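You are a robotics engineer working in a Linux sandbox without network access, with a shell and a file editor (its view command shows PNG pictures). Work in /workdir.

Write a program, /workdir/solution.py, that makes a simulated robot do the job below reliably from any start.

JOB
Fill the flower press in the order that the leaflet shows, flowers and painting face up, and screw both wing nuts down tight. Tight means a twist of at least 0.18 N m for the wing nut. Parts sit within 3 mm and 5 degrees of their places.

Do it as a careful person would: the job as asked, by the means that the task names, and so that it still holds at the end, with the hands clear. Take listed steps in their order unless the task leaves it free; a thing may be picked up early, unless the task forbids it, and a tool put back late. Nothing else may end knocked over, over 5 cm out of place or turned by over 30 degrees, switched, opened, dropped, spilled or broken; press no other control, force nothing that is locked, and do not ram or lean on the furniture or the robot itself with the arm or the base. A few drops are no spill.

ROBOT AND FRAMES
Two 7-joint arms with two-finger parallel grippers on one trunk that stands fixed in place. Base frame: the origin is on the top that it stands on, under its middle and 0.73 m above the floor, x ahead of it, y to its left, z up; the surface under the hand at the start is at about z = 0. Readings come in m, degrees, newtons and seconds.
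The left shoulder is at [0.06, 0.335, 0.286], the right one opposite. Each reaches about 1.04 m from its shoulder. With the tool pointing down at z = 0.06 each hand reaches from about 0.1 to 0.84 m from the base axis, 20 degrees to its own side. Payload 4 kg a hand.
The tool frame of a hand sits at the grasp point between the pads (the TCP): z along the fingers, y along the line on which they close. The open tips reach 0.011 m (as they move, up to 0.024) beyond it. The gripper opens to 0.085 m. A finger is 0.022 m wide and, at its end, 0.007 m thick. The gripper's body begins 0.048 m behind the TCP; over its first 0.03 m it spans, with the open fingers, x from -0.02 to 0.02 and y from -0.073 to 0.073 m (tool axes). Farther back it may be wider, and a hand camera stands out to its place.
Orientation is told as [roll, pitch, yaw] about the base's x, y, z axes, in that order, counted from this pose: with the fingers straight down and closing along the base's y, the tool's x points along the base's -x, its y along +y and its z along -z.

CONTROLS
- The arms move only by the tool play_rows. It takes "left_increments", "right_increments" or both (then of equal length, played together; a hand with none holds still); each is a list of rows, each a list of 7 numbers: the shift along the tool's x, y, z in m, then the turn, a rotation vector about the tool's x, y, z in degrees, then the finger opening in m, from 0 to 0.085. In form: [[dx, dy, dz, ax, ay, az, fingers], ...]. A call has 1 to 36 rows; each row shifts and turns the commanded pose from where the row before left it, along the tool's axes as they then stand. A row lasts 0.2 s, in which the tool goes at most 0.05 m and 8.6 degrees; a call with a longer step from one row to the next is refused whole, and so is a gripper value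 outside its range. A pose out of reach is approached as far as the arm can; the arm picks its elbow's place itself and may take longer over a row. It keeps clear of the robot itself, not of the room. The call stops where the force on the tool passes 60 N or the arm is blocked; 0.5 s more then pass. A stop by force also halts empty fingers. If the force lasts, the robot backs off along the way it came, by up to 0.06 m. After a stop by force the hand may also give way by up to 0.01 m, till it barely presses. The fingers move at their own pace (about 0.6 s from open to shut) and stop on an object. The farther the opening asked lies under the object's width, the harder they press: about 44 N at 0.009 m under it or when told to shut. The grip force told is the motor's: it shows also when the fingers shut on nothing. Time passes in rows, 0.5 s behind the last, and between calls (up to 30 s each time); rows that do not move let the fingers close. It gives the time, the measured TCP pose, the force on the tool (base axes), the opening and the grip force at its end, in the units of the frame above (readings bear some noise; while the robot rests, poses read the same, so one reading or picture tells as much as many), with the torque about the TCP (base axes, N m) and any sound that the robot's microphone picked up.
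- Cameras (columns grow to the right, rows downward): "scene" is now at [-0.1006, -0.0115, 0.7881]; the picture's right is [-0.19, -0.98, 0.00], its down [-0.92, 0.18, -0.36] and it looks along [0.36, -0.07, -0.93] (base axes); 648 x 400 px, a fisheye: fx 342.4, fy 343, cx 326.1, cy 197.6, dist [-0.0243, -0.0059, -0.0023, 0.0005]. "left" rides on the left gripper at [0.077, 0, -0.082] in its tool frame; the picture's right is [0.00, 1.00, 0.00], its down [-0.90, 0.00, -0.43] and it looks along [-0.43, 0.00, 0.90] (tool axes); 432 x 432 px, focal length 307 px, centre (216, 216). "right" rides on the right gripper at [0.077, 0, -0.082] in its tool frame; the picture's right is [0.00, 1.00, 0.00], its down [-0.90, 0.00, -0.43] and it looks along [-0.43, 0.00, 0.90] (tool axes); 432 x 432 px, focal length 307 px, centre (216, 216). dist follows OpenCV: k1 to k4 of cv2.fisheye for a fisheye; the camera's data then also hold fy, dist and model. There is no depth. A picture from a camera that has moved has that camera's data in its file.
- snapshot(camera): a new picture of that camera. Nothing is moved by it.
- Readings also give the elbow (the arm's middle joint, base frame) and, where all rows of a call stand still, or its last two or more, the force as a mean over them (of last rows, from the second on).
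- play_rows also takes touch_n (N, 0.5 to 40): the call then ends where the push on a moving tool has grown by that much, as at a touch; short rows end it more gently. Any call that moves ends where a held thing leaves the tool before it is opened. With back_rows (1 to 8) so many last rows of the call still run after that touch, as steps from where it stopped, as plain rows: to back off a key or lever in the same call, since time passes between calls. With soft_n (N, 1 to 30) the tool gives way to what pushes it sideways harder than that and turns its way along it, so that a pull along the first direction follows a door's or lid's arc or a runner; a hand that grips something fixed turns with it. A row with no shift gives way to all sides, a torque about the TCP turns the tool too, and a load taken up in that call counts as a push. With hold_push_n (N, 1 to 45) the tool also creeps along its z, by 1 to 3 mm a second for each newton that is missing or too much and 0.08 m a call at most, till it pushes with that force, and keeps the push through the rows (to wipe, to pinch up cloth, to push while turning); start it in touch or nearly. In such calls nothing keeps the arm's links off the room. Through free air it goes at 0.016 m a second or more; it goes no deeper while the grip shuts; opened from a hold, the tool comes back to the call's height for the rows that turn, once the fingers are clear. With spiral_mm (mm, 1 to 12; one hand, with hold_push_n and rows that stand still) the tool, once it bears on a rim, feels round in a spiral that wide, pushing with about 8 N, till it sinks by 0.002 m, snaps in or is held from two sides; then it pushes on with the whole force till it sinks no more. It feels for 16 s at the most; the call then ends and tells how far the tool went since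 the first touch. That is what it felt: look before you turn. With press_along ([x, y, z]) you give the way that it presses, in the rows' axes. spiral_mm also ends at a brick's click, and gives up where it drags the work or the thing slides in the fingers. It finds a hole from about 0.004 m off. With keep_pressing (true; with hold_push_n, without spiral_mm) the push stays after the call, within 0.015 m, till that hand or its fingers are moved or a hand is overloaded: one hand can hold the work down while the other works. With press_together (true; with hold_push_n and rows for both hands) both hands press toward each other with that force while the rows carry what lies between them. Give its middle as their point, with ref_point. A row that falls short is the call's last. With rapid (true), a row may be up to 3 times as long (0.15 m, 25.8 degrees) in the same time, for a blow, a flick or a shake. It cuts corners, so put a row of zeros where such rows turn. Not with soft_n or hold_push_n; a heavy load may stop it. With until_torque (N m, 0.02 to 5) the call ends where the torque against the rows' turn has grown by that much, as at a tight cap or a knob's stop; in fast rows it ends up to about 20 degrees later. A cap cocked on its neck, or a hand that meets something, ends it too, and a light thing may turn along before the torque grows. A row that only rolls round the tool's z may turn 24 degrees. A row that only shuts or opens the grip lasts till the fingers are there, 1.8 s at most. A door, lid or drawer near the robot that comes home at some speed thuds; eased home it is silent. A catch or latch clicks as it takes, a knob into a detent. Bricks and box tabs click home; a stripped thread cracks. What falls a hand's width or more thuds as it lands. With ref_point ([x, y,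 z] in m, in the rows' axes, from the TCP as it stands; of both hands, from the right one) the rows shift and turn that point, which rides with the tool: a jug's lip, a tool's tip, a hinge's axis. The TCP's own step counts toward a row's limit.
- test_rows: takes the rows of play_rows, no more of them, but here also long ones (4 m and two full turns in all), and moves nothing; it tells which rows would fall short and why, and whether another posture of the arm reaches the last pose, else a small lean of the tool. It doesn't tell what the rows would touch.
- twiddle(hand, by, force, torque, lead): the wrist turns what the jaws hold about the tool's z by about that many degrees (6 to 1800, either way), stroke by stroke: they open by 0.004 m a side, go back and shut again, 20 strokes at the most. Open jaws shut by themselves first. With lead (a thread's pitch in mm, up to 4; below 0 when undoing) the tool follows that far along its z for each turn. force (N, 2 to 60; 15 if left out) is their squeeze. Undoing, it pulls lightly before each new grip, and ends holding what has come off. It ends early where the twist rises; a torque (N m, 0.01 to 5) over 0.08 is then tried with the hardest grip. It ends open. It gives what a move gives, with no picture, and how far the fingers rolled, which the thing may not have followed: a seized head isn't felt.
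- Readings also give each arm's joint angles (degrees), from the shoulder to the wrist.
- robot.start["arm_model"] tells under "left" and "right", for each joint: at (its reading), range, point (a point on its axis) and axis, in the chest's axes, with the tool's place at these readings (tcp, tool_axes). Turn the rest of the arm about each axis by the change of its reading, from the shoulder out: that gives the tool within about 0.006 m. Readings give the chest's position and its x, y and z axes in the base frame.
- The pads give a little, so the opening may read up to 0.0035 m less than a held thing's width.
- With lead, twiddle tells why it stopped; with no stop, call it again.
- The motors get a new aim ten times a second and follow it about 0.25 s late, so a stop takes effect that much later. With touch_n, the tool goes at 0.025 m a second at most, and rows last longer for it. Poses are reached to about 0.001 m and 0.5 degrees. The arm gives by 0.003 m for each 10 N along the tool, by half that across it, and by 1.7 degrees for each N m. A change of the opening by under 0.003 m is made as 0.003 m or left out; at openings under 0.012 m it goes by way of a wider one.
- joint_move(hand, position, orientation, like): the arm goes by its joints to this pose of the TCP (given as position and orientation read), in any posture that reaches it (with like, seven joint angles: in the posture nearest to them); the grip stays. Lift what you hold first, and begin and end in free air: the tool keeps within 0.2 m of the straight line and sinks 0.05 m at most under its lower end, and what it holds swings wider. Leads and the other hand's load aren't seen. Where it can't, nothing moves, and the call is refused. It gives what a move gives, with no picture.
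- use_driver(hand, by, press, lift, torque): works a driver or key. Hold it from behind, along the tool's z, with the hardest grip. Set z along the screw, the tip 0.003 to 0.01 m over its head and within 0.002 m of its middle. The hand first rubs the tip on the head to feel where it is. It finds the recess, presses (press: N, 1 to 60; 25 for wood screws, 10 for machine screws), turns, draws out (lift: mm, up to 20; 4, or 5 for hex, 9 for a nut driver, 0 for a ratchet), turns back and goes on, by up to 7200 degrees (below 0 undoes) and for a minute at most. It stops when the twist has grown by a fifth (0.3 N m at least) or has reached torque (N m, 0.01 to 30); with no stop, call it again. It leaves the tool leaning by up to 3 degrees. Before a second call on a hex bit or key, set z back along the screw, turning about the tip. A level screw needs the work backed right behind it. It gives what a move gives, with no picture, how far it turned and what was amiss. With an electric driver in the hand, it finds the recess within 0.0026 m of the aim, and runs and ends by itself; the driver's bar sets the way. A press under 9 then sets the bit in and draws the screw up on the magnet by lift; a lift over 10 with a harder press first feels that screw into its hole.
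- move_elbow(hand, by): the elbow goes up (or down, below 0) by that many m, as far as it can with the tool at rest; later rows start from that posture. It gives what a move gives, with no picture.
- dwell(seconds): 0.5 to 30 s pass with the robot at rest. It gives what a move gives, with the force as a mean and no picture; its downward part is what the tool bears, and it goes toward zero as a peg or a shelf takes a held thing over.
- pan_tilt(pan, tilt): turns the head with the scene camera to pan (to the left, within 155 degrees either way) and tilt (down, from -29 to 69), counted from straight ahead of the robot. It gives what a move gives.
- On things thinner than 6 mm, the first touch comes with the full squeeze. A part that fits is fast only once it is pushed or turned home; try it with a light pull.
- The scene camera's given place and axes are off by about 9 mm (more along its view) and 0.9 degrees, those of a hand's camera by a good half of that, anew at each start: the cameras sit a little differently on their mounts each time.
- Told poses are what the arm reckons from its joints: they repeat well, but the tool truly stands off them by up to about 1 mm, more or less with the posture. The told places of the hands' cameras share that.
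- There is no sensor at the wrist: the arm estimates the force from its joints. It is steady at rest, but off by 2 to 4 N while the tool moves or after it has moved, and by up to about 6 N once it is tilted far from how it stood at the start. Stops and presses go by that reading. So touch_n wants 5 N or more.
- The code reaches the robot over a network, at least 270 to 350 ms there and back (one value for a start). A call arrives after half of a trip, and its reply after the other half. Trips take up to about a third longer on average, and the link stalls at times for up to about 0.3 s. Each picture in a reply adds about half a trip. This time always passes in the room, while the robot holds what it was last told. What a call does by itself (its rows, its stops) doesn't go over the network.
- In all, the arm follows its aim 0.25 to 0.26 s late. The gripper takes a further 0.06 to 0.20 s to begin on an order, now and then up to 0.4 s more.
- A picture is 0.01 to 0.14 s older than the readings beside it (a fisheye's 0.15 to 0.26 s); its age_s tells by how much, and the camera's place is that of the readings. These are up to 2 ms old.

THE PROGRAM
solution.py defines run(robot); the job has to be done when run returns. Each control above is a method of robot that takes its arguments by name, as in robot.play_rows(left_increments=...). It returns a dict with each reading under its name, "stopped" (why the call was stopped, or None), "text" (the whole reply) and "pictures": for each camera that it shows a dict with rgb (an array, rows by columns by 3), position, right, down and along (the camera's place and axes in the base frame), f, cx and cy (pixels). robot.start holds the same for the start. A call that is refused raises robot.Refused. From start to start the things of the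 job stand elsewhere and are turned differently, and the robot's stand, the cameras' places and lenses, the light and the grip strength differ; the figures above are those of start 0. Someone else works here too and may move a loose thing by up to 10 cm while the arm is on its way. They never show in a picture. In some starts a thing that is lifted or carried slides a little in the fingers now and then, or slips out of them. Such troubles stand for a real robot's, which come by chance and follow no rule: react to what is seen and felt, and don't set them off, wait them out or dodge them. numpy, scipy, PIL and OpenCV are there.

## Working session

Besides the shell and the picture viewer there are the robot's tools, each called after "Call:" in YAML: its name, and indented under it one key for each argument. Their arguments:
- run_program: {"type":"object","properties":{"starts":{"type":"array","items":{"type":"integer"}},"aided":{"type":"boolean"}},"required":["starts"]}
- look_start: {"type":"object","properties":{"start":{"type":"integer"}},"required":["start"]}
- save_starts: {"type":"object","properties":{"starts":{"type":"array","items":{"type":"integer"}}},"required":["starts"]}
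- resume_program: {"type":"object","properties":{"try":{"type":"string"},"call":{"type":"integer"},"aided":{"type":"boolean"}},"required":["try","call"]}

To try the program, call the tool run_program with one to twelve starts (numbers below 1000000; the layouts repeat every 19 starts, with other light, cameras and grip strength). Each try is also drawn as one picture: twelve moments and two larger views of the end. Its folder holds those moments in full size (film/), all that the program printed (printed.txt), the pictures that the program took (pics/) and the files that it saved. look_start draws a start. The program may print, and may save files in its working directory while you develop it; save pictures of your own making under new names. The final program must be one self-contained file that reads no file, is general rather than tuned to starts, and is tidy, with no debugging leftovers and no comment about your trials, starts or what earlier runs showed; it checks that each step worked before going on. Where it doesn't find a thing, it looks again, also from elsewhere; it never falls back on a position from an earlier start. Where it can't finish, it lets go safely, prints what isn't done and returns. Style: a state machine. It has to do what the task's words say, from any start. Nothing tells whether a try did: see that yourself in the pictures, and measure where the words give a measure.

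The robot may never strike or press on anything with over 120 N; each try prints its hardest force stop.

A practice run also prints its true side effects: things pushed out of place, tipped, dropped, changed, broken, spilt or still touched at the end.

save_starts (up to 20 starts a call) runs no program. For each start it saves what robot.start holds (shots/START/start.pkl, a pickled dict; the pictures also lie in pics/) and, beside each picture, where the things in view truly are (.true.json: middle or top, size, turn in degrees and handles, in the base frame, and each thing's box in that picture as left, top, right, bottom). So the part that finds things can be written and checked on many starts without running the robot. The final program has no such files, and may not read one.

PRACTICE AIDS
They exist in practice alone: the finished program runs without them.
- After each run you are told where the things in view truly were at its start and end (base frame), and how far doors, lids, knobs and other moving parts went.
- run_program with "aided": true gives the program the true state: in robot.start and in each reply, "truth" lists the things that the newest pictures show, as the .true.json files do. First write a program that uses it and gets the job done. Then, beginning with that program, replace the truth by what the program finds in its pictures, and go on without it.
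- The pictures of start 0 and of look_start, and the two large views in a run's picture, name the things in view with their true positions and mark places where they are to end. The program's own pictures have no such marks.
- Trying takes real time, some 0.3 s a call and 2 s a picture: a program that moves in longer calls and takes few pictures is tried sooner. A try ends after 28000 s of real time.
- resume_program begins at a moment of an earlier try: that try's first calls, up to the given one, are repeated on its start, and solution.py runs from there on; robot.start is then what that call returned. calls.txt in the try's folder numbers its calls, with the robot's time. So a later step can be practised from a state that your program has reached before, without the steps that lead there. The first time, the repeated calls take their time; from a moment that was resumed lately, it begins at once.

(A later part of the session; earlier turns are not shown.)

```bash
cd /workdir; cat src/c_find.py; cat lg.py
```

```text
# ---------------------------------------------------------------- finding parts

WORK_AREA = ((0.02, 0.62), (-0.82, 0.92))
CELL, FINE_CELL = 0.0025, 0.0007
ALL_FLOORS = (0.0, 0.011, 0.02, 0.032, 0.044, 0.055, 0.067)


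def patch_scores(layers, size):
    """How well a patch of this size stands out on all four sides, at each cell.

    The layers are likeness, likeness weighted by brightness, and being in view.
    """
    length, width = (2 * int(round(side / CELL / 2 - 0.7)) + 1 for side in size[:2])
    mean = lambda window: cv2.blur(layers, window, borderType=cv2.BORDER_CONSTANT)
    inside = mean((length, width))
    in_view = np.maximum(inside[..., 2], 1e-3)
    level = np.maximum(inside[..., 1], 1e-3) / in_view
    contrasts = []
    for strip, away, axis in ((mean((length, 2)), width // 2 + 3, 0), (mean((2, width)), length // 2 + 3, 1)):
        for outside in (np.roll(strip, -away, axis), np.roll(strip, away - 1, axis)):
            contrast = 1 - outside[..., 1] / np.maximum(outside[..., 2], 1e-3) / level
            contrasts.append(np.where(outside[..., 2] > 0.3, contrast, 0.3))
    contrast = (np.min(contrasts, 0) + np.mean(contrasts, 0)) / 2
    return inside[..., 0] / np.sqrt(in_view) * contrast * (in_view > 0.55)


def candidates(view, kind, height, blinds=(), least=0.25):
    """Level poses at which a patch of this kind's tint and size stands out, best first."""
    points = grid(*(np.arange(*span, CELL) for span in WORK_AREA), height)
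    seen = view.sees(points, blinds)
    colours = view.colours(points)
    member = likeness(colours, kind.tint) * seen
    rows, columns = np.nonzero(cv2.blur(member, (9, 9)) > 0.5)
    if not len(rows):
        return []
    layers = np.dstack([member, member * np.exp(2 * colours[..., 2]), seen]).astype(np.float32)
    middle = np.array([columns.min() + columns.max(), rows.min() + rows.max()]) / 2
    side = int(np.hypot(np.ptp(columns), np.ptp(rows))) + 50
    found = []
    for yaw in range(0, 180, 5):
        axes = turn(yaw)[:2, :2]
        to_grid = np.c_[axes, middle - axes @ [side / 2, side / 2]]
        score = patch_scores(cv2.warpAffine(layers, to_grid, (side, side),
                                            flags=cv2.INTER_LINEAR | cv2.WARP_INVERSE_MAP), kind.size)
        for row, column in np.argwhere((score > least) & (score == cv2.dilate(score, np.ones((15, 15))))):
            x, y = points[0, 0, :2] + CELL * (to_grid @ [column, row, 1])
            found.append((score[row, column], x, y, yaw))
    best = []
    for _, x, y, yaw in sorted(found, reverse=True):
        if not any(slab(other, kind.size, 0.012).covers((x, y)) for other in best):
            best.append(shift(x, y, height) @ turn(yaw))
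    return best


def painted_share(view, frame, kind, xs, ys, blinds=()):
    """The share of a patch of the face that lacks the kind's tint; nan where it is out of view."""
    points = apply(frame, grid(np.linspace(*xs, 24), np.linspace(*ys, 12)))
    seen = view.sees(points, blinds)
    if seen.mean() < 0.4:
        return np.nan
    return 1 - likeness(view.colours(points), kind.tint, 0.15)[seen].mean()


def head_first(view, frame, kind):
    """The frame with x towards the head of the picture on the face, or None if none shows."""
    ways = (frame, frame @ turn(180))
    shares = [painted_share(view, way, kind, *kind.mark) for way in ways]
    return ways[int(np.argmax(shares))] if abs(shares[0] - shares[1]) > 0.12 else None


def along_wings(view, frame):
    """A nut's frame with y along its wings, and how clearly their crests stand out."""
    yaws = np.arange(-90, 90, 3)
    crest = np.array([[aside, side * r, z] for aside in (0, -0.003, 0.003)
                      for r, z in WING_CREST for side in (-1, 1)])
    on, *beside = np.split(view.colours(np.array([apply(frame @ turn(yaw), crest) for yaw in yaws])), 3, axis=1)
    contrast = np.min([np.tanh(np.linalg.norm((on - off) * [3, 3, 1.5], axis=2)) for off in beside], 0)
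    steel = likeness(on, STEEL, 0.17) - sum(likeness(off, STEEL, 0.17) for off in beside) / 4
    score = (contrast + steel).mean(1) / 2
    score = sum(weight * np.roll(score, by) for by, weight in enumerate((1, 2, 3, 2, 1), -2)) / 9
    return frame @ turn(yaws[score.argmax()]), score.max()


def has_edges(kind, fit):
    """Whether the edges of this kind of part were found where the fit has them."""
    if kind in RINGS:
        return fit.shows("rim", 8, 0.6) and fit.shows("bore", 12, 0.6)
    details = {BASE: ("bolt+", "bolt-"), BLOCK: ("end+", "end-")}.get(kind, ("hole+", "hole-"))
    shown = [fit.shows(label, 6, 0.45) for label in details if fit.support(label)[0] >= 6]
    return (fit.shows("", 50, 0.7) and fit.shows("side", 25, 0.6) and fit.shows("end", 6, 0.6)
            and any(shown) and (all(shown) or kind is BASE))


def shows_held(kind, fit):
    """Whether enough of a part in the fingers was found to tell how it sits."""
    if kind in RINGS:
        return fit.shows("", 24, 0.55) and fit.shows("rim", 6, 0.4)
    return fit.shows("", 40, 0.65) and (fit.shows("hole", 12, 0.6) or fit.shows("end", 6, 0.6))


def shows_press(fit):
    return fit.shows("", 50, 0.65) and sum(fit.shows(label, 15) for label in ("side", "bolt+", "bolt-")) > 1


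def has_colours(kind, view, frame, blinds=()):
    """Whether the face at this frame has this kind's tint, and as much paint as it should."""
    if kind in RINGS:
        face = circle_edge((0, 0, 0), (kind.bore + kind.size[0] / 2) / 2, FACE_EDGE, "").point
        red, blue, light = np.median(view.colours(apply(frame, face)[None])[0], 0)
        grey, mirrors_the_hand = 0.06 < red < 0.45 and -0.14 < blue < 0.3, light < -0.55
        return grey or mirrors_the_hand or not has_fallen(kind, frame)
    length, width = 0.45 * kind.size[0], 0.42 * kind.size[1]
    painted = painted_share(view, frame, kind, (-length, length), (-width, width), blinds)
    return (0.08 < painted < 0.55) if kind is TOP else painted < (0.25 if kind is PAD else 0.5)


def usual_floor(kind):
    """The height of what a loose part of this kind is laid out on."""
    return PEG_HEIGHT if kind in RINGS else REST_HEIGHT if kind in SHEETS else 0.0


def has_fallen(kind, part):
    return abs(part[2, 3] - kind.size[2] - usual_floor(kind)) > 0.004 or slope(part) > 3


def measure_part(views, kind, guess, blinds=()):
    """The fit of a loose part that lies near guess, level if that fits, or None."""
    attempts, reaches = (play(0.01, 0.004, 0.3, 5), play(0.015, 0.015, 10, 6)), (9, 6, 3.5, 2.5, 2)
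    if kind in RINGS:
        height = 0.006 if has_fallen(kind, guess) else 0.0004
        attempts, reaches = (play(0.003, height, 0.3, 0.3), play(0.003, 0.006, 10, 0.3)), (5, 3, 2, 2)
    for slack in attempts:
        fit = fit_outline(views, part_model(kind), guess, slack, reaches, blinds)
        if (has_edges(kind, fit) and has_colours(kind, views[0], fit.frame, blinds)
                and -0.008 < fit.frame[2, 3] - kind.size[2] < 0.075):
            if kind is NUT:
                fit.frame, clearness = along_wings(views[0], fit.frame)
                return fit if clearness > 0.45 else None
            return fit
    return None


def triangulate(views, kind, frame, blinds=()):
    """The fit of a part that the first view shows at this frame, though at no sure height, or None."""
    eye, fits = views[0].eye, []
    for height in np.arange(0, 0.072, 0.005) + kind.size[2]:
        place = eye + (frame[:3, 3] - eye) * (height - eye[2]) / (frame[2, 3] - eye[2])
        fit = measure_part(views, kind, pose(frame[:3, :3], place), blinds)
        fits += [fit] if fit else []
    return max(fits, key=lambda fit: fit.support()[1], default=None)


def lies_on_press(view, kind, place, press):
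    """Whether a layer or washer is seen at its place on the press."""
    if kind is WASHER:
        model, edge = part_model(kind), "rim"
    else:
        model, edge = lambda eye: Outline.join(slab_outline(kind, eye)), "side"
    fit = fit_outline([view], model, place, play(0.001, 0.0004, 0.15, 0.7), (4, 2.5, 2), bolt_boxes(press))
    return (fit.shows(edge, 12, 0.5) and apart(fit.frame, place) < 0.004
            and (kind is WASHER or has_colours(kind, view, fit.frame)))


def measure_board(views, guesses):
    """The level frame of the top board on the press, near one of these guesses, or None."""
    fits = [fit_outline([view], board_outline, guess, play(0.005, 0.001, 0.3, 3))
            for view in views for guess in guesses]
    fits = [fit for fit in fits if fit.shows("side", 15, 0.7) and fit.shows("", 30, 0.7)]
    return levelled(max(fits, key=lambda fit: np.prod(fit.support())).frame) if fits else None


def measure_nut(views, guess):
    """The x, y of a nut that sits on a bolt near guess, or None. Opposite views cancel each other's error."""
    places = []
    for view in views:
        fits = [fit_outline([view], part_model(NUT), guess, play(0.003, 0.0002, 0.3, 0.3), (6, 4, 2.5, 2),
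                            start=guess @ shift(x, y)) for x, y in itertools.product((-0.003, 0, 0.003), repeat=2)]
        fit = max(fits, key=lambda fit: fit.support()[1])
        if fit.shows("rim", 10, 0.6) and fit.shows("bore", 10, 0.6):
            places.append(fit.frame[:2, 3])
    return np.mean(places, 0) if places else None


def measure_bolt(views, foot, stack):
    """The frame of the foot of a bare bolt that stands near this one, or None."""
    def model(eye):
        face = circle_edge((0, 0, BOLT_LENGTH), BOLT_RADIUS - BOLT_CHAMFER, FACE_EDGE, "face")
        return Outline.join([face, *bolt_outline(0, stack + 0.006, eye)[:3]])

    fits = [fit_outline(views, model, foot, play(0.002, 0.0015, 0.05, 0.05), (2.5, 2, 2), start=foot @ shift(x, y))
            for x, y in itertools.product(np.linspace(-0.003, 0.003, 7), (-0.001, 0, 0.001))]
    fit = max(fits, key=lambda fit: fit.support("face")[1] + fit.support()[1])
    return fit.frame if fit.shows("", 25, 0.5) else None


def ring_candidates(view, kind, height, blinds=()):
    """Level poses at which the picture has edges like this kind of ring's two circles, best first."""
    rays = unit((grid((0, view.image.shape[1]), (0, view.image.shape[0]))[..., :2].reshape(4, 2) - view.centre)
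                / view.focal @ view.camera[:3, :2].T + view.camera[:3, 2])
    corners = view.eye[:2] + rays[:, :2] * ((height - view.eye[2]) / np.minimum(rays[:, 2:], -0.6))
    points = grid(*(np.arange(low, high, FINE_CELL) for low, high in zip(corners.min(0), corners.max(0))), height)
    colours = cv2.GaussianBlur(view.colours(points) * np.float32([2, 2, 1]), (0, 0), 0.7)
    along_y, along_x = np.gradient(colours, axis=(0, 1))
    strength = (along_x ** 2 + along_y ** 2).sum(-1) + 0.03 ** 2
    seen = view.sees(points, blinds)
    edges = (along_x ** 2 - along_y ** 2, 2 * along_x * along_y)
    offsets = grid(*[np.arange(-20, 21) * FINE_CELL] * 2)
    radii, angles = np.linalg.norm(offsets, axis=-1), 2 * np.arctan2(offsets[..., 1], offsets[..., 0])
    circles = [np.exp(-((radii - radius) / FINE_CELL) ** 2) for radius in (kind.bore, kind.size[0] / 2)]
    weights = 0.3 * circles[0] / circles[0].sum() + 0.7 * circles[1] / circles[1].sum()
    score = sum(cv2.filter2D(edge.sum(-1) / strength * seen, -1, weights * wave(angles))
                for edge, wave in zip(edges, (np.cos, np.sin)))
    peaks = (score > 0.42) & (score == cv2.dilate(score, np.ones((15, 15))))
    return [shift(*point) for point in points[peaks][np.argsort(-score[peaks])[:4]]]


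def spot_parts(view, kind, blinds=(), floors=None):
    """Fits of the loose parts of this kind in the view, on floors of these heights or the usual one."""
    if kind in RINGS and not floors:
        guesses = [at_height(levelled(block.frame @ shift(x)), PEG_HEIGHT + kind.size[2])
                   for block in spot_parts(view, BLOCK, blinds) for x in (-PEG_X, PEG_X)]
    else:
        search = ring_candidates if kind in RINGS else candidates
        guesses = [guess for floor in floors or [usual_floor(kind)]
                   for guess in search(view, kind, floor + kind.size[2], blinds)]
    fits = []
    for guess in guesses:
        fit = None if any(apart(guess, other.frame) < 0.012 for other in fits) else measure_part(
            [view], kind, guess, blinds)
        if fit and all(apart(fit.frame, other.frame) > 0.02 for other in fits):
            fits.append(fit)
    return fits


def spot_press(view, top, stack, bare, blinds=()):
    """The base's frame under a stack of this height with this kind of part on top, or None."""
    for guess in candidates(view, top, BASE.size[2] + stack, blinds):
        if top is TOP:
            board = measure_board([view], [guess])
            if board is not None:
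                return raised(board, -stack)
        else:
            fit = fit_outline([view], press_model(stack, bare), raised(guess, -stack), play(0.01, 0.002, 0.3, 5))
            if shows_press(fit):
                return fit.frame
    return None


def table_room(views, press):
    """Gives a function that tells how far some points keep from whatever isn't bare table or behind this box."""
    points = grid(*(np.arange(*span, CELL) for span in WORK_AREA))
    shown = np.array([view.sees(points, [press]) for view in views])
    green = np.array([likeness(view.colours(points), (0, 0)) > 0.5 for view in views])
    bare = (shown & green).any(0) | (~shown.any(0) & np.any([view.sees(points) for view in views], 0))
    without_specks = cv2.morphologyEx(bare.astype(np.uint8), cv2.MORPH_CLOSE, np.ones((4, 4)))
    distances = CELL * cv2.distanceTransform(without_specks, cv2.DIST_L2, 3)

    def room(places):
        columns, rows = np.round((places[:, :2] - points[0, 0, :2]) / CELL).astype(int).T
        return distances[rows.clip(0, len(distances) - 1), columns.clip(0, distances.shape[1] - 1)].min()
    return room


def likely_places(view, kind, blinds=()):
    """Rough poses of this kind of part in a picture from afar, the likeliest first."""
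    places = candidates(view, kind, usual_floor(kind) + kind.size[2], blinds, least=0.3 if kind in BLOTTERS else 0.5)
    if kind in (TOP, BASE, PAD):
        painted = lambda place: painted_share(view, place, kind, (-0.04, 0.04), (-0.018, 0.018)) > 0.1
        places = [place for place in places if painted(place) == (kind is TOP)]
    return places[:4]
from dv import *
KINDS={k.name:k for k in (*SHEETS,TOP,BASE,BLOCK,WASHER,NUT)}
def load(n):
    d=glob.glob(f'runs/{n}*')[0] if '_' not in str(n) else f'runs/{n}'
    return pickle.load(open(d+'/log.pkl','rb'))
def view(e): return View(e[2],e[4],e[3],e[5])
def sup(f): return ' '.join('%s%d/%.2f'%(l,*f.support(l)) for l in sorted({str(x) for m in f.matches for x in m.outline.label}))
if __name__=='__main__':
    import sys
    L,S=load(sys.argv[1]); idx=eval('np.r_['+sys.argv[2]+']')
    mont([L[i][2]['rgb'] for i in idx],['%d %s'%(i,L[i][0]) for i in idx],int(sys.argv[3]) if len(sys.argv)>3 else 4,float(sys.argv[4]) if len(sys.argv)>4 else 1)
```

```bash
cd /workdir; cat src/a_head.py; grep -n -B12 -A6 'missed' runs/045_start65/notes.txt | cut -c1-170
```

```text
"""Fill the flower press in the leaflet's order and screw both wing nuts tight.

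Parts are found by colour and size, then measured by fitting their outlines to the
hand cameras' pictures. Poses are 4x4 matrices in the base frame; lengths are in m.
A flat part's frame lies in the middle of its top face, x along it, z up.
"""
import copy
import itertools
from contextlib import suppress
from dataclasses import dataclass

import cv2
import numpy as np
from scipy.optimize import least_squares, linear_sum_assignment
from scipy.spatial.transform import Rotation


# ---------------------------------------------------------------- the kit

@dataclass(frozen=True)
class Kind:
    name: str
    size: tuple             # length, width, height of the face
    tint: tuple             # log(red/green), log(blue/green), each less the table's
    mark: tuple = ()        # x and y span of a patch that has more paint than its opposite
    rounding: float = 0.0   # of its edges; a rounded board is measured by its silhouette
    feet: float = 0.0       # how far the silhouette ends above the table
    bore: float = 0.0042    # the radius of its holes


WOOD, STEEL = (0.50, -0.30), (0.27, 0.04)
BLOTTER = (0.150, 0.050, 0.003)
BLOOM = ((0.022, 0.040), (-0.012, 0.012))
DAISY = Kind("daisy blotter", BLOTTER, (0.04, 0.25), BLOOM)
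FERN = Kind("fern blotter", BLOTTER, (0.50, 0.13), ((-0.032, -0.018), (0.008, 0.015)))
PANSY = Kind("pansy blotter", BLOTTER, (0.31, -0.38), BLOOM)
POPPY = Kind("poppy blotter", BLOTTER, (0.06, -0.18), BLOOM)
PAD = Kind("corrugated pad", (0.150, 0.050, 0.004), WOOD)
TOP = Kind("top board", (0.164, 0.056, 0.011), WOOD, ((-0.035, 0.035), (-0.0215, -0.0185)))
BASE = Kind("press base", (0.1644, 0.0565, 0.016), WOOD, rounding=0.001, feet=0.0035)
BLOCK = Kind("peg block", (0.1044, 0.0403, 0.011), WOOD, rounding=0.001)
WASHER = Kind("washer", (0.023, 0.023, 0.002), STEEL, bore=0.0035)
NUT = Kind("wing nut", (0.0138, 0.033, 0.008), STEEL, bore=0.00375)     # its hub, and its wings along y
BLOTTERS = (DAISY, FERN, PANSY, POPPY)
SHEETS = (*BLOTTERS, PAD)
RINGS = (WASHER, NUT)

REST_HEIGHT = 0.016         # the sheets lie this high on their drying rests
HOLE_X = 0.062
BOLT_RADIUS, BOLT_CHAMFER, BOLT_LENGTH = 0.003, 0.00085, 0.051
THREAD_PITCH = 0.001
NUT_SEAT = 0.0555           # the height of a nut's hub over the base when the thread takes it
PEG_X, PEG_HEIGHT = 0.030, 0.021
BOLTS = (-HOLE_X, HOLE_X)
WING_CREST = ((0.008, 0.0055), (0.0095, 0.0085), (0.011, 0.0097), (0.0125, 0.01), (0.014, 0.0093))


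# ---------------------------------------------------------------- poses

UP = np.array([0.0, 0.0, 1.0])


def pose(rotation=np.eye(3), position=(0, 0, 0)):
    matrix = np.eye(4)
    matrix[:3, :3], matrix[:3, 3] = rotation, position
    return matrix


def shift(x=0.0, y=0.0, z=0.0):
    return pose(position=(x, y, z))


def turn(yaw=0.0, pitch=0.0, roll=0.0):
    return pose(Rotation.from_euler("xyz", [roll, pitch, yaw], degrees=True).as_matrix())


def nudged(frame, step):
    """The frame after a small shift and rotation vector (radians) in its own axes."""
    return frame @ pose(cv2.Rodrigues(np.array(step[3:6], float))[0], step[:3])


def step_between(start, end):
    relative = inverse(start) @ end
    return np.r_[relative[:3, 3], Rotation.from_matrix(relative[:3, :3]).as_rotvec()]


def inverse(frame):
    return pose(frame[:3, :3].T, -frame[:3, :3].T @ frame[:3, 3])


def apply(frame, points):
    return np.asarray(points, float) @ frame[:3, :3].T + frame[:3, 3]


def unit(vectors):
    return vectors / (np.linalg.norm(vectors, axis=-1, keepdims=True) + 1e-12)


def heading(frame):
    return np.degrees(np.arctan2(frame[1, 0], frame[0, 0]))


def slope(frame):
    return np.degrees(np.arccos(min(1.0, abs(frame[2, 2]))))


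def levelled(frame):
    return shift(*frame[:3, 3]) @ turn(heading(frame))


def raised(frame, by):
    return shift(z=by) @ frame


def upright_at(place, frame):
    """The level frame that is turned like this one and stands at that x, y."""
    return shift(*place[:2], frame[2, 3]) @ turn(heading(frame))


def at_height(frame, height):
    return raised(frame, height - frame[2, 3])


def same_way(frame, other):
    """The frame, turned half round if its x then points more like the other's."""
    return frame if frame[:3, 0] @ other[:3, 0] > 0 else frame @ turn(180)


def apart(first, second):
    """Level distance between two frames."""
    return np.linalg.norm(first[:2, 3] - second[:2, 3])


def grid(xs, ys, z=0.0):
    x, y = np.meshgrid(xs, ys)
    return np.dstack([x, y, np.full_like(x, z, dtype=float)])


def face_points(size, z=0.0):
    """Points all over a flat part's face, in its frame."""
    return grid(np.linspace(-0.5, 0.5, 21) * size[0], np.linspace(-0.5, 0.5, 8) * size[1], z).reshape(-1, 3)


@dataclass
class Box:
    frame: np.ndarray
    low: tuple
    high: tuple

    def corners(self):
        return apply(self.frame, list(itertools.product(*zip(self.low, self.high))))

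    def covers(self, place):
        """Whether this x, y lies within the box, seen from above."""
        local = apply(inverse(self.frame), [*place[:2], self.frame[2, 3]])[:2]
        return bool(np.all((local > self.low[:2]) & (local < self.high[:2])))

    def distance(self, points):
        local = apply(inverse(self.frame), points)
        return np.linalg.norm(local - np.clip(local, self.low, self.high), axis=-1).min()

    def hides(self, points, eye):
        to_box = inverse(self.frame)
        start = apply(to_box, points)
        way = apply(to_box, eye) - start + 1e-12
        first, second = (self.low - start) / way, (self.high - start) / way
        enter, leave = np.minimum(first, second).max(-1), np.maximum(first, second).min(-1)
        return (enter < leave) & (leave > 0) & (enter < 1)


def slab(frame, size, margin=0.0):
    """The box that a flat part fills, with a margin round its sides."""
    x, y = size[0] / 2 + margin, size[1] / 2 + margin
    return Box(frame, (-x, -y, -size[2]), (x, y, 0.0))


# ---------------------------------------------------------------- the gripper

TOOL_DOWN = pose(np.diag([-1.0, 1.0, -1.0]))
CAMERA_IN_TOOL = pose(Rotation.from_euler("ZXY", [90, -25.48, 0], degrees=True).as_matrix(),
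                      (0.077, 0.0, -0.0815))
FINGER_HALF_WIDTH = 0.011
WIDE_OPEN = 0.085


def tip_reach(opening):
    """How far the fingertips stand beyond the TCP."""
    return np.interp(opening, [0.0, 0.015, 0.03, 0.04, 0.05, 0.06, 0.072, 0.085],
                     [0.0239, 0.0242, 0.0235, 0.0225, 0.0211, 0.0188, 0.0155, 0.0109])


def finger_boxes(tool, opening):
    """Generous boxes round the pads, the finger links and the gripper's body."""
    tip, inner = tip_reach(opening), opening / 2
    boxes = [Box(tool, (-0.022, -0.075, -0.09), (0.022, 0.075, -0.046))]
    for side in (tool, tool @ turn(180)):
        boxes += [Box(side, (-0.0125, inner - 0.0008, -0.05), (0.0125, inner + 0.010, tip + 0.001)),
                  Box(side, (-0.015, inner, -0.05), (0.015, inner + 0.019, tip - 0.014)),
                  Box(side, (-0.021, inner - 0.003, -0.06), (0.021, inner + 0.04, tip - 0.038))]
    return boxes


def hand_boxes(tool, opening):
    """The fingers, the gripper's body, the camera and the wrist."""
    return finger_boxes(tool, opening) + [Box(tool, (0.0, -0.025, -0.115), (0.1, 0.025, -0.068)),
                                          Box(tool, (-0.045, -0.045, -0.3), (0.045, 0.045, -0.085))]
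76-465 c244 plan [71:71] corrugated pad [ 320.5 -254.3   20.4] y176.7 s0.0 right pitch 8 cost 0.6
77-469 c246 approach [71:72] [ 320.1 -253.9   19.8] y176.6 s0.1
78-477 c250 take [72:72] w 0.0499 f 17.9 hold [-2.9  0.   9.9] y-0.0 s8.0
79-487 c256 carry [72:74] [279.4 -12.3  15.6] y10.2 s0.0 hold [-2.8  0.3  9.4] y0.5 s8.6
80-493 c260 line_up [74:76] hold [-2.9  0.5  9.4] y0.5 s8.8 end+15/1.00 hole+24/1.00 side+29/0.90 side-30/0.83
81-495 c262 thread [76:77] hold [-2.9  0.5  9.5] y0.5 s8.8 end+15/1.00 hole+24/1.00 side+29/0.93 side-30/0.87
82-501 c265 lay_down [77:77] 
83-501 c266 check_place [77:78] end+15/1.00 end-12/1.00 side+48/1.00 side-48/1.00
84-501 c266 check_room [78:78] [279.4 -12.3  15.6] y10.2 s0.0
85-504 c269 find_part [78:79] 
86-511 c272 plan [79:79] top board [435.3 -63.8  11. ] y96.8 s0.0 left pitch 16 cost 1.7
87-517 c274 approach [79:80] [435.6 -64.2  10.6] y96.9 s0.1
88:!!! take: Trouble('the fingers have missed the top board')
89-523 c277 take [80:80] w 0.0521 f 0.1 hold [ 5.4  0.  12. ] y180.0 s16.0
90-526 c279 recover [80:80] 
91-526 c279 go_on [80:80] 
92-526 c279 check_room [80:80] [279.4 -12.3  15.6] y10.2 s0.0
93-529 c282 find_part [80:81] 
94-!!! plan: Trouble('no arm can take the top board to the press')
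```

```bash
cd /workdir; cat src/b_vision.py
```

```text
# ---------------------------------------------------------------- pictures

def log_colour(rgb):
    logs = np.log(np.maximum(rgb, 0) + 4.0)
    green = logs[..., 1]
    return np.stack([logs[..., 0] - green, logs[..., 2] - green, green], -1)


class View:
    """A picture, the camera that took it and what is known to stand in its way."""

    def __init__(self, picture, mount=np.zeros(7), opening=None, table=None):
        self.image = np.asarray(picture["rgb"], np.float32)
        axes = np.stack([picture["right"], picture["down"], picture["along"]], 1)
        self.told = pose(Rotation.from_matrix(axes).as_matrix(), picture["position"])
        self.told_focal = np.array([picture["f"], picture.get("fy", picture["f"])])
        self.centre = np.array([picture["cx"], picture["cy"]])
        self.fisheye = picture.get("dist")
        self.remount(mount)
        self.tool = self.told @ inverse(CAMERA_IN_TOOL)
        self.blinds = [] if opening is None else finger_boxes(self.tool, opening)
        self.table = self.table_colour() if table is None else table

    def remount(self, mount):
        """Corrects the told camera: shift, rotation vector and change of focal length."""
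        self.camera = nudged(self.told, mount)
        self.eye = self.camera[:3, 3]
        self.focal = self.told_focal * (1 + mount[6])

    def moved_to(self, tool, opening):
        """What a hand's camera would have in view from there."""
        view = copy.copy(self)
        view.camera = tool @ inverse(self.tool) @ self.camera
        view.eye, view.tool, view.blinds = view.camera[:3, 3], tool, finger_boxes(tool, opening)
        return view

    def table_colour(self):
        colours = log_colour(self.image[::3, ::3]).reshape(-1, 3)
        green = (colours[:, 0] < -0.06) & (colours[:, 1] < 0.05) & (colours[:, 2] > 4.0)
        return np.median(colours[green] if green.any() else colours, 0)

    def project(self, points):
        local = (points - self.eye) @ self.camera[:3, :3]
        across, depth = local[..., :2], np.maximum(local[..., 2:], 1e-4)
        if self.fisheye is None:
            return self.centre + self.focal * across / depth
        angle = np.arctan2(np.linalg.norm(across, axis=-1, keepdims=True), depth)
        angle = angle * (1 + sum(k * angle ** (2 * i + 2) for i, k in enumerate(self.fisheye)))
        return self.centre + self.focal * angle * unit(across)

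    def sample(self, pixels):
        flat = np.clip(pixels, -9, 9999).astype(np.float32).reshape(pixels.shape[0], -1, 2)
        colours = cv2.remap(self.image, flat, None, cv2.INTER_CUBIC, borderMode=cv2.BORDER_REPLICATE)
        return colours.reshape(*pixels.shape[:-1], 3)

    def colours(self, points):
        """Tint and log brightness at these points, against the table's."""
        return log_colour(self.sample(self.project(points))) - self.table

    def sees(self, points, blinds=(), border=3):
        pixels = self.project(points)
        limit = np.array(self.image.shape[1::-1]) - 1 - border
        seen = ((pixels > border) & (pixels < limit)).all(-1)
        for box in (*self.blinds, *blinds):
            seen[seen] = ~box.hides(points[seen], self.eye)
        return seen


def likeness(colours, tint, spread=0.11):
    """1 where the colours have this tint, falling to 0 away from it."""
    off = (colours[..., :2] - tint) / [spread, 1.3 * spread]
    return 1 / (1 + (off ** 2).sum(-1) ** 3)


# ---------------------------------------------------------------- outlines

FACE_EDGE, WOOD_EDGE, METAL_EDGE, RIM_EDGE = range(4)


@dataclass
class Outline:
    """Points on a part's edges, in its frame. The points of one edge share a label."""
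    point: np.ndarray
    tangent: np.ndarray
    outward: np.ndarray
    style: np.ndarray
    label: np.ndarray

    @staticmethod
    def of(point, tangent, outward, style, label):
        spread = lambda value: np.broadcast_to(np.asarray(value, float), point.shape)
        return Outline(point, spread(tangent), spread(outward),
                       np.full(len(point), style), np.full(len(point), label, "U8"))

    @staticmethod
    def join(outlines):
        return Outline(*map(np.concatenate, zip(*(vars(each).values() for each in outlines))))

    def only(self, chosen):
        return Outline(*(values[chosen] for values in vars(self).values()))


def sign_of(number):
    return "-" if number < 0 else "+"


def line_edge(start, end, spacing, outward, style, label, eye=None, radius=0.0):
    """A straight edge; with a radius, the silhouette of a rod round it."""
    start, end = np.asarray(start, float), np.asarray(end, float)
    points = np.linspace(start, end, max(2, int(np.linalg.norm(end - start) / spacing) + 1))
    if radius:
        normal = unit(np.cross(end - start, eye - start))
        outward = normal * np.sign(normal @ outward)
        points = points + radius * outward
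    return Outline.of(points, unit(end - start), outward, style, label)


def circle_edge(centre, radius, style, label, hole=False, angles=np.arange(0, 360, 15)):
    angles = np.radians(angles)
    radial = np.stack([np.cos(angles), np.sin(angles), 0 * angles], 1)
    return Outline.of(centre + radius * radial, np.cross(UP, radial), -radial if hole else radial,
                      style, label)


def slab_outline(kind, eye):
    """The rim of a sheet's face, or the silhouette of a board."""
    half, rounding = np.array([*kind.size[:2], 0]) / 2, kind.rounding
    edges = []
    for axis, sign in itertools.product((0, 1), (-1, 1)):
        outward, along = sign * np.eye(3)[axis], np.eye(3)[1 - axis]
        middle = outward * (half[axis] - rounding) - UP * rounding
        if kind.rounding and eye @ outward > half[axis]:
            middle[2] = rounding + kind.feet - kind.size[2]
        reach = along * (half[1 - axis] - 0.004)
        edges.append(line_edge(middle - reach, middle + reach, 0.003, outward,
                               WOOD_EDGE if kind.rounding else FACE_EDGE,
                               ("end", "side")[axis] + sign_of(sign), eye, rounding))
    return edges


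def bolt_outline(x, bottom, eye):
    """The silhouette of the bolt at x on the base, from the height bottom up."""
    label, shoulder = "bolt" + sign_of(x), BOLT_LENGTH - BOLT_CHAMFER
    away = np.array([x - eye[0], -eye[1], 0.0])
    edges = [line_edge((x, 0, bottom), (x, 0, shoulder - 0.0005), 0.0015, side * np.cross(UP, away),
                       METAL_EDGE, label, eye, BOLT_RADIUS) for side in (-1, 1)]
    angles = np.arange(-75, 76, 15)
    steep = np.linalg.norm(away) * np.cos(np.radians(angles)) < eye[2] - BOLT_LENGTH
    angles = angles + np.degrees(np.arctan2(away[1], away[0]))
    return edges + [
        circle_edge((x, 0, shoulder), BOLT_RADIUS, METAL_EDGE, label, angles=angles[steep]),
        circle_edge((x, 0, BOLT_LENGTH), BOLT_RADIUS - BOLT_CHAMFER, METAL_EDGE, label,
                    angles=angles[~steep])]


def bolt_boxes(base):
    reach = BOLT_RADIUS + 0.0008
    return [Box(base, (x - reach, -reach, 0), (x + reach, reach, BOLT_LENGTH + 0.0008))
            for x in BOLTS]


def press_model(stack=0.0, bare=BOLTS):
    """The base's silhouette and its bare bolts, under a stack of this height."""
    blinds = bolt_boxes(np.eye(4)) + [slab(shift(x, 0, BOLT_LENGTH + 0.01), (0.034, 0.034, 0.022))
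                                      for x in BOLTS if x not in bare]
    if stack:
        blinds.append(slab(shift(z=stack), (*PAD.size[:2], stack), 0.0015))
    if stack > 0.035:
        blinds.append(slab(shift(z=stack), TOP.size, 0.0015))

    def model(eye):
        outline = Outline.join(slab_outline(BASE, eye))
        outline = outline.only(~np.any([box.hides(outline.point, eye) for box in blinds], 0))
        return Outline.join([outline] + [edge for x in bare for edge in bolt_outline(x, stack + 0.004, eye)])
    return model


def board_outline(eye):
    """The rim of the top board on the press, but for an end that has only wood behind it."""
    return Outline.join([edge for edge in slab_outline(TOP, eye) if eye[0] * edge.outward[0, 0] < TOP.size[0] / 2])


def part_model(kind):
    """Gives the edges of a part that an eye (in the part's frame) can see."""
    def block(eye):
        outline = Outline.join(slab_outline(kind, eye))
        pegs = [Box(shift(x), low, high) for x in (-PEG_X, PEG_X)
                for low, high in (((-0.011, -0.011, 0.008), (0.011, 0.011, 0.014)),
                                  ((-0.017, -0.004, 0.014), (0.017, 0.004, 0.028)))]
        return outline.only(~np.any([box.hides(outline.point, eye) for box in pegs], 0))

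    def ring(eye):
        angles = np.arange(0, 360, 10)
        outline = Outline.join([circle_edge((0, 0, 0), kind.size[0] / 2, FACE_EDGE, "rim", angles=angles),
                                circle_edge((0, 0, 0), kind.bore, FACE_EDGE, "bore", hole=True)])
        wings = [Box(side, low, high) for side in (turn(90), turn(270)) if kind is NUT
                 for low, high in (((0.0055, -0.002, -0.001), (0.0165, 0.002, 0.004)),
                                   ((0.008, -0.002, 0.004), (0.0165, 0.002, 0.01)))]
        return outline.only(~np.any([box.hides(outline.point, eye) for box in wings], 0)) if wings else outline

    def layer(eye):
        return Outline.join(slab_outline(kind, eye) + [
            circle_edge((x, 0, 0), kind.bore, FACE_EDGE, "hole" + sign_of(x), hole=True) for x in BOLTS])

    return {BASE: press_model(), BLOCK: block, WASHER: ring, NUT: ring}.get(kind, layer)


# ---------------------------------------------------------------- fitting outlines

@dataclass
class Match:
    """Where the points of an outline were found in a view."""
    view: View
    outline: Outline
    pixel: np.ndarray
    normal: np.ndarray
    found: np.ndarray

    def misses(self, frame):
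        """Pixels between each projected point and the edge found for it."""
        projected = self.view.project(apply(frame, self.outline.point))
        return ((projected - self.pixel) * self.normal).sum(1)


def match_edges(view, model, frame, reach, blinds=()):
    """Searches across each visible edge point, reach pixels to either side."""
    outline = model(apply(inverse(frame), view.eye))
    outline = outline.only(view.sees(apply(frame, outline.point), blinds, border=4))
    if not len(outline.point):
        return None
    pixel = view.project(apply(frame, outline.point))
    along = unit(view.project(apply(frame, outline.point + 1e-4 * outline.tangent)) - pixel)
    normal = along[:, ::-1] * [1, -1]
    outward = view.project(apply(frame, outline.point + 1e-4 * outline.outward)) - pixel
    normal *= np.sign((outward * normal).sum(1, keepdims=True))

    offsets = np.arange(-reach - 1, reach + 1.01, 0.5)
    profile = view.sample(pixel[:, None, None] + offsets[:, None, None] * normal[:, None, None]
                          + np.array([[-0.8], [0.0], [0.8]]) * along[:, None, None]).mean(2)
    change = np.linalg.norm(profile[:, 2:] - profile[:, :-2], axis=2)
    redness = 250 * (profile[..., 0] - profile[..., 1]) / (profile[..., 0] + profile[..., 1] + 30)
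    wooden = outline.style == WOOD_EDGE
    change[wooden] = (redness[:, :-2] - redness[:, 2:])[wooden]

    middle = change[:, 1:-1]
    peaks = ((middle >= change[:, :-2]) & (middle > change[:, 2:])
             & (middle > np.maximum(4.0, 0.4 * middle.max(1, keepdims=True))))
    best = (peaks * middle * np.exp(-0.5 * (offsets[2:-2] / reach) ** 2)).argmax(1)
    if reach < 4:
        # Of edges close together, a face ends at the innermost and metal at the outermost.
        best = np.where(outline.style == FACE_EDGE, peaks.argmax(1), best)
        best = np.where(outline.style == METAL_EDGE,
                        peaks.shape[1] - 1 - peaks[:, ::-1].argmax(1), best)
    before, at, after = (change[np.arange(len(best)), best + i] for i in range(3))
    offset = offsets[best + 2] + np.clip(
        0.25 * (before - after) / np.minimum(before - 2 * at + after, -1e-6), -0.5, 0.5)
    return Match(view, outline, pixel + offset[:, None] * normal, normal, peaks.any(1))


@dataclass
class Fit:
    frame: np.ndarray
    matches: list

    def hits(self, match):
        return match.found & (abs(match.misses(self.frame)) < 0.9)

    def support(self, label=""):
        """How many points of these edges are in view, and the share of them that was found."""
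        hits = [hit for match in self.matches
                for hit in self.hits(match)[np.char.startswith(match.outline.label, label)]]
        return len(hits), (np.mean(hits) if hits else 0.0)

    def shows(self, label, points=8, share=0.5):
        count, found = self.support(label)
        return count >= points and found >= share


def play(across, height, tilt, yaw):
    """How far a pose may be off its guess: m across and in height, degrees of tilt and yaw."""
    return np.r_[across, across, height, np.radians([tilt, tilt, yaw])]


def fit_outline(views, model, guess, slack, reaches=(9, 6, 3.5, 2.5, 2), blinds=(), start=None):
    """The pose near guess at which the model's edges lie on those of the pictures."""
    frame, matches = guess if start is None else start, []
    for reach in reaches:
        matches = [match for view in views
                   if (match := match_edges(view, model, frame, reach, blinds))]
        if not matches:
            break
        found = np.concatenate([match.found for match in matches])
        misses = lambda at: np.concatenate([match.misses(at) for match in matches])[found]
        slopes = np.stack([misses(nudged(frame, 1e-5 * axis)) - misses(frame)
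                           for axis in np.eye(6)], 1) / 1e-5
        scale = 0.25 * reach
        for _ in range(4):
            miss = misses(frame)
            weighted = slopes.T / (1 + (miss / scale) ** 2) / (2 * scale) ** 2
            pull = weighted @ miss + step_between(guess, frame) / slack ** 2
            frame = nudged(frame, -np.linalg.solve(weighted @ slopes + np.diag(slack ** -2.0), pull))
    return Fit(frame, matches)
```

```bash
cd /workdir; python lg.py 045_start52 87:90,108:125 5 0.7; cp v/m.png v/m52.png; python lg.py 045_start57 100:103,168:172,176:178 3 1; cp v/m.png v/m57.png; python lg.py 045_start65 78:82 4 1; cat src/d_arm.py
```

```text
# ---------------------------------------------------------------- the arms

SHOULDER = np.array([0.06, 0.335, 0.286])
MAST = np.array([-0.1, 0.0])
UPPER_ARM, WRIST_TO_TCP = 0.42, 0.3095
NEAREST, FARTHEST = 0.257, 0.712    # of the wrist from the shoulder
LEAST_TWIST, MOST_TWIST = -32, 380
HAND_CORNERS = ((0.085, -0.03, -0.09), (0.085, 0.03, -0.09), (0, -0.045, -0.09), (0, 0.045, -0.09), (-0.04, 0, -0.09))
COLUMN_ROOM = 0.071                 # that those need from the axis of the column under a shoulder
USUAL_POSTURE = np.array([-45, 15, 0, 98, 0, 67, 140])
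MOST_ROWS = 36
TOUCH = 6.0                         # N


class Trouble(Exception):
    """A step didn't work out; the state machine decides how to go on."""


class Lost(Trouble):
    """The part in work is neither in the fingers nor, it seems, in its place."""


class PressMoved(Trouble):
    def __init__(self):
        super().__init__("the press isn't where it was")


class Cramped(Trouble):
    """The hands have no room to work on the press where it stands."""


def nearest_turn(angle, other):
    """The angle, give or take full turns, that is nearest to the other."""
    return other + (angle - other + 180) % 360 - 180


def column_room(points):
    """How near these points come to the column under either shoulder."""
    points = np.atleast_2d(points)
    return np.hypot(points[:, 0] - SHOULDER[0], np.abs(points[:, 1]) - SHOULDER[1]).min()


def tool_at(x, y, z, yaw, pitch=0.0, roll=0.0):
    return shift(x, y, z) @ turn(yaw, pitch, roll) @ TOOL_DOWN


class Arm:
    """One arm with its gripper and camera. It keeps track of the commanded pose, aim."""

    def __init__(self, robot, name):
        self.robot, self.name, self.side = robot, name, 1 if name == "left" else -1
        self.shoulder = SHOULDER * [1, self.side, 1]
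        self.reply = robot.start
        self.aim = self.measured()
        self.opening = WIDE_OPEN
        self.holding = False
        self.mount = np.zeros(7)
        self.table = None
        self.view = None
        self.parked = False
        self.parking = self.twisted(0.33, 0.62 * self.side, 0.26, 40)

    def reading(self, name):
        return self.reply[f"{self.name}_{name}"]

    def measured(self):
        return tool_at(*self.reading("position"), *self.reading("orientation")[::-1])

    def look(self):
        """Takes a picture at rest. Its camera data tell the tool's pose best, so aim follows them."""
        picture = self.robot.snapshot(camera=self.name)["pictures"][self.name]
        self.view = View(picture, self.mount, self.reading("grip_width"), self.table)
        self.aim = self.view.tool
        return self.view

    # -- reach

    def wrist(self, tool):
        return tool[:3, 3] - WRIST_TO_TCP * tool[:3, 2] - self.shoulder

    def bearing(self, tool):
        x, y, _ = self.wrist(tool)
        return np.degrees(np.arctan2(y, x))

    def twist(self, tool):
        """The tool's yaw against the arm's bearing, within the span of the last joint."""
        return (self.side * (heading(tool @ TOOL_DOWN) - self.bearing(tool)) + 48) % 360 - 48

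    def twisted(self, x, y, z, twist, pitch=0.0):
        """The tool pose at this place that has about this twist."""
        bearing = self.bearing(tool_at(x, y, z, 0))
        return tool_at(x, y, z, bearing + self.side * twist, pitch)

    def strain(self, tool, twist=None):
        """0 for an easy pose, more towards the joints' limits or a shoulder's column, infinite beyond."""
        stretch = np.linalg.norm(self.wrist(tool))
        twist, most_twist = (self.twist(tool), 296) if twist is None else (twist, MOST_TWIST)
        room = column_room(apply(tool, HAND_CORNERS))
        if not (NEAREST < stretch < FARTHEST and LEAST_TWIST < twist < most_twist and room > COLUMN_ROOM
                and np.linalg.norm(self.wrist(tool) - UPPER_ARM * UP) > 0.35):
            return np.inf
        return (max(0, NEAREST + 0.025 - stretch, stretch - FARTHEST + 0.06) / 0.025
                + max(0, 10 - twist, twist - most_twist + 21) / 25 + max(0, COLUMN_ROOM + 0.015 - room) / 0.012)

    def coordinates(self, tool, twist):
        roll, pitch, _ = Rotation.from_matrix((tool @ TOOL_DOWN)[:3, :3]).as_euler("xyz", degrees=True)
        return np.r_[tool[:3, 3], self.bearing(tool) + self.side * twist, pitch, roll]

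    def kept_clear(self, tool):
        """The pose, shifted till the elbow needn't fold too far and the hand keeps off the columns."""
        wrist = self.wrist(tool)
        room = max(0, (NEAREST - 0.002) ** 2 - wrist[2] ** 2, 0.365 ** 2 - (wrist[2] - UPPER_ARM) ** 2)
        tool = shift(*unit(wrist[:2]) * max(0, np.sqrt(room) - np.linalg.norm(wrist[:2]))) @ tool
        away = unit(tool[:2, 3] - SHOULDER[:2] * [1, np.sign(tool[1, 3])])
        return shift(*away * max(0, COLUMN_ROOM + 0.008 - column_room(apply(tool, HAND_CORNERS)))) @ tool

    def path(self, goals, pace, start=None):
        """Tool poses through the goals, one for each row, pace m apart at most."""
        poses = [self.aim if start is None else start]
        twist = self.twist(poses[0])
        if start is None:
            twist = nearest_turn(twist, 180 - self.reading("joint angles")[6])
        for goal in goals:
            first, near = self.coordinates(poses[-1], twist), nearest_turn(self.twist(goal), twist)
            twist = near if abs(near - twist) < 50 and LEAST_TWIST - 8 < near < MOST_TWIST else self.twist(goal)
            last = self.coordinates(goal, twist)
            change = last - first
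            count = int(max(np.linalg.norm(change[:3]) / pace, np.abs(change[3:]).sum() / 8.2)) + 1
            way = [self.kept_clear(tool_at(*(first + change * i / count))) for i in range(1, count)]
            for tool in (*way, goal):
                before, step = poses[-1], step_between(poses[-1], tool)
                parts = int(np.linalg.norm(step[:3]) / (1.3 * pace)) + 1
                poses += [nudged(before, step * i / parts) for i in range(1, parts)] + [tool]
        return poses

    def rows(self, poses):
        steps = [step_between(start, end) for start, end in zip(poses, poses[1:])]
        return [[*step[:3].tolist(), *np.degrees(step[3:]).tolist(), self.opening] for step in steps]

    def reaches(self, goals):
        """Asks the robot whether the arm gets through these poses from where it is."""
        for _ in range(2):
            poses = self.path(goals, 0.03)
            poses = poses[:-1:len(poses) // (MOST_ROWS - 1) + 1] + poses[-1:]
            text = self.robot.test_rows(**{f"{self.name}_increments": self.rows(poses)})["text"]
            if "robot's body" not in text or not self.raise_elbow():
                break
        return "fall short" not in text

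    # -- moving

    def play(self, poses, **options):
        """Plays the rows through these poses. Gives why the arm stopped early, or None."""
        self.parked = False
        for first in range(0, len(poses) - 1, MOST_ROWS):
            part = poses[first:first + MOST_ROWS + 1]
            self.reply = self.robot.play_rows(**{f"{self.name}_increments": self.rows(part)}, **options)
            self.aim, stopped = part[-1], self.reply["stopped"]
            if stopped or not self.is_at(self.aim):
                self.aim = self.measured()
            if self.holding and not self.grips():
                self.holding = False
                raise Lost("the part has slipped out of the fingers")
            if stopped:
                return stopped
        return None

    def is_at(self, tool):
        off = step_between(tool, self.measured())
        return np.linalg.norm(off[:3]) < 0.0025 and np.linalg.norm(off[3:]) < np.radians(1.3)

    def go(self, *goals, pace=0.035):
        """Moves through free air and comes to rest at the last goal."""
        for ahead in (goals, goals[-1:], goals[-1:]):
            stopped = self.play(self.path(ahead, pace) + [goals[-1]] * 2)
            if stopped:
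                raise Trouble(stopped)
            if self.is_at(goals[-1]):
                return
            if "robot's body" in self.reply["text"]:
                self.raise_elbow()
        raise Trouble(f"the {self.name} arm doesn't reach its goal")

    def travel(self, goal, height):
        """Rises to this height, crosses over and sinks to the goal."""
        way = [at_height(self.aim, height)] if self.aim[2, 3] < height - 0.005 else []
        if goal[2, 3] < height - 0.005:
            way.append(at_height(goal, height))
        self.go(*way, goal)

    def rise(self, height):
        """Goes up into free air, as far as it can."""
        above = at_height(self.aim, max(self.aim[2, 3], height))
        self.play(self.path([self.kept_clear(above)], 0.035))

    def hop(self, goal):
        """Makes a correction too small for the arm to follow, by way of a little lift."""
        self.play([self.aim, raised(goal, 0.005), raised(goal, 0.005), goal, goal, goal])

    def feel(self, goal, pace=0.005):
        """Moves slowly towards the goal; tells whether something was touched on the way."""
        return self.play(self.path([goal], pace) + [goal], touch_n=TOUCH) is not None

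    def roll(self, angle, push):
        """Turns clockwise while it pushes down with this force; gives the torque against the turn."""
        count = int(np.ceil(abs(angle) / 20))
        rows = [[0, 0, 0, 0, 0, angle / count, self.opening] for _ in range(count)]
        rows += [[0, 0, 0, 0, 0, 0, self.opening]] * (2 if count else 4)
        self.reply = self.robot.play_rows(**{f"{self.name}_increments": rows}, hold_push_n=push)
        self.aim = self.measured()
        if self.reply["stopped"]:
            raise Trouble(self.reply["stopped"])
        return self.reading("moment")[2]

    def raise_elbow(self):
        """Raises an elbow that has swung aside, as it does when the hand rolls; tells whether it had."""
        swung = abs(self.reading("joint angles")[2]) > 20
        if swung:
            self.reply = self.robot.move_elbow(hand=self.name, by=0.1)
        return swung

    def set_fingers(self, opening):
        self.holding = self.holding and opening <= self.opening
        self.opening = float(np.clip(opening, 0, WIDE_OPEN))
        self.play([self.aim] * 3)

    def grips(self):
        return (self.reading("finger_force") > 4
                and self.reading("grip_width") > self.opening + 0.0007)

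    def park(self):
        """Takes the hand out of the way and the arm back to its usual posture."""
        if self.parked:
            return
        self.rise(0.15)
        self.play(self.path([self.parking], 0.035))
        if (apart(self.aim, self.parking) > 0.02
                or np.abs(self.reading("joint angles") - USUAL_POSTURE).max() > 60):
            with suppress(self.robot.Refused):
                self.reply = self.robot.joint_move(hand=self.name, position=self.parking[:3, 3].tolist(),
                                                   orientation=[0, 0, heading(self.parking @ TOOL_DOWN)],
                                                   like=USUAL_POSTURE.tolist())
                self.aim = self.measured()
        if apart(self.aim, self.parking) > 0.1:
            raise Trouble(f"the {self.name} arm can't get out of the way")
        self.parked = True
```

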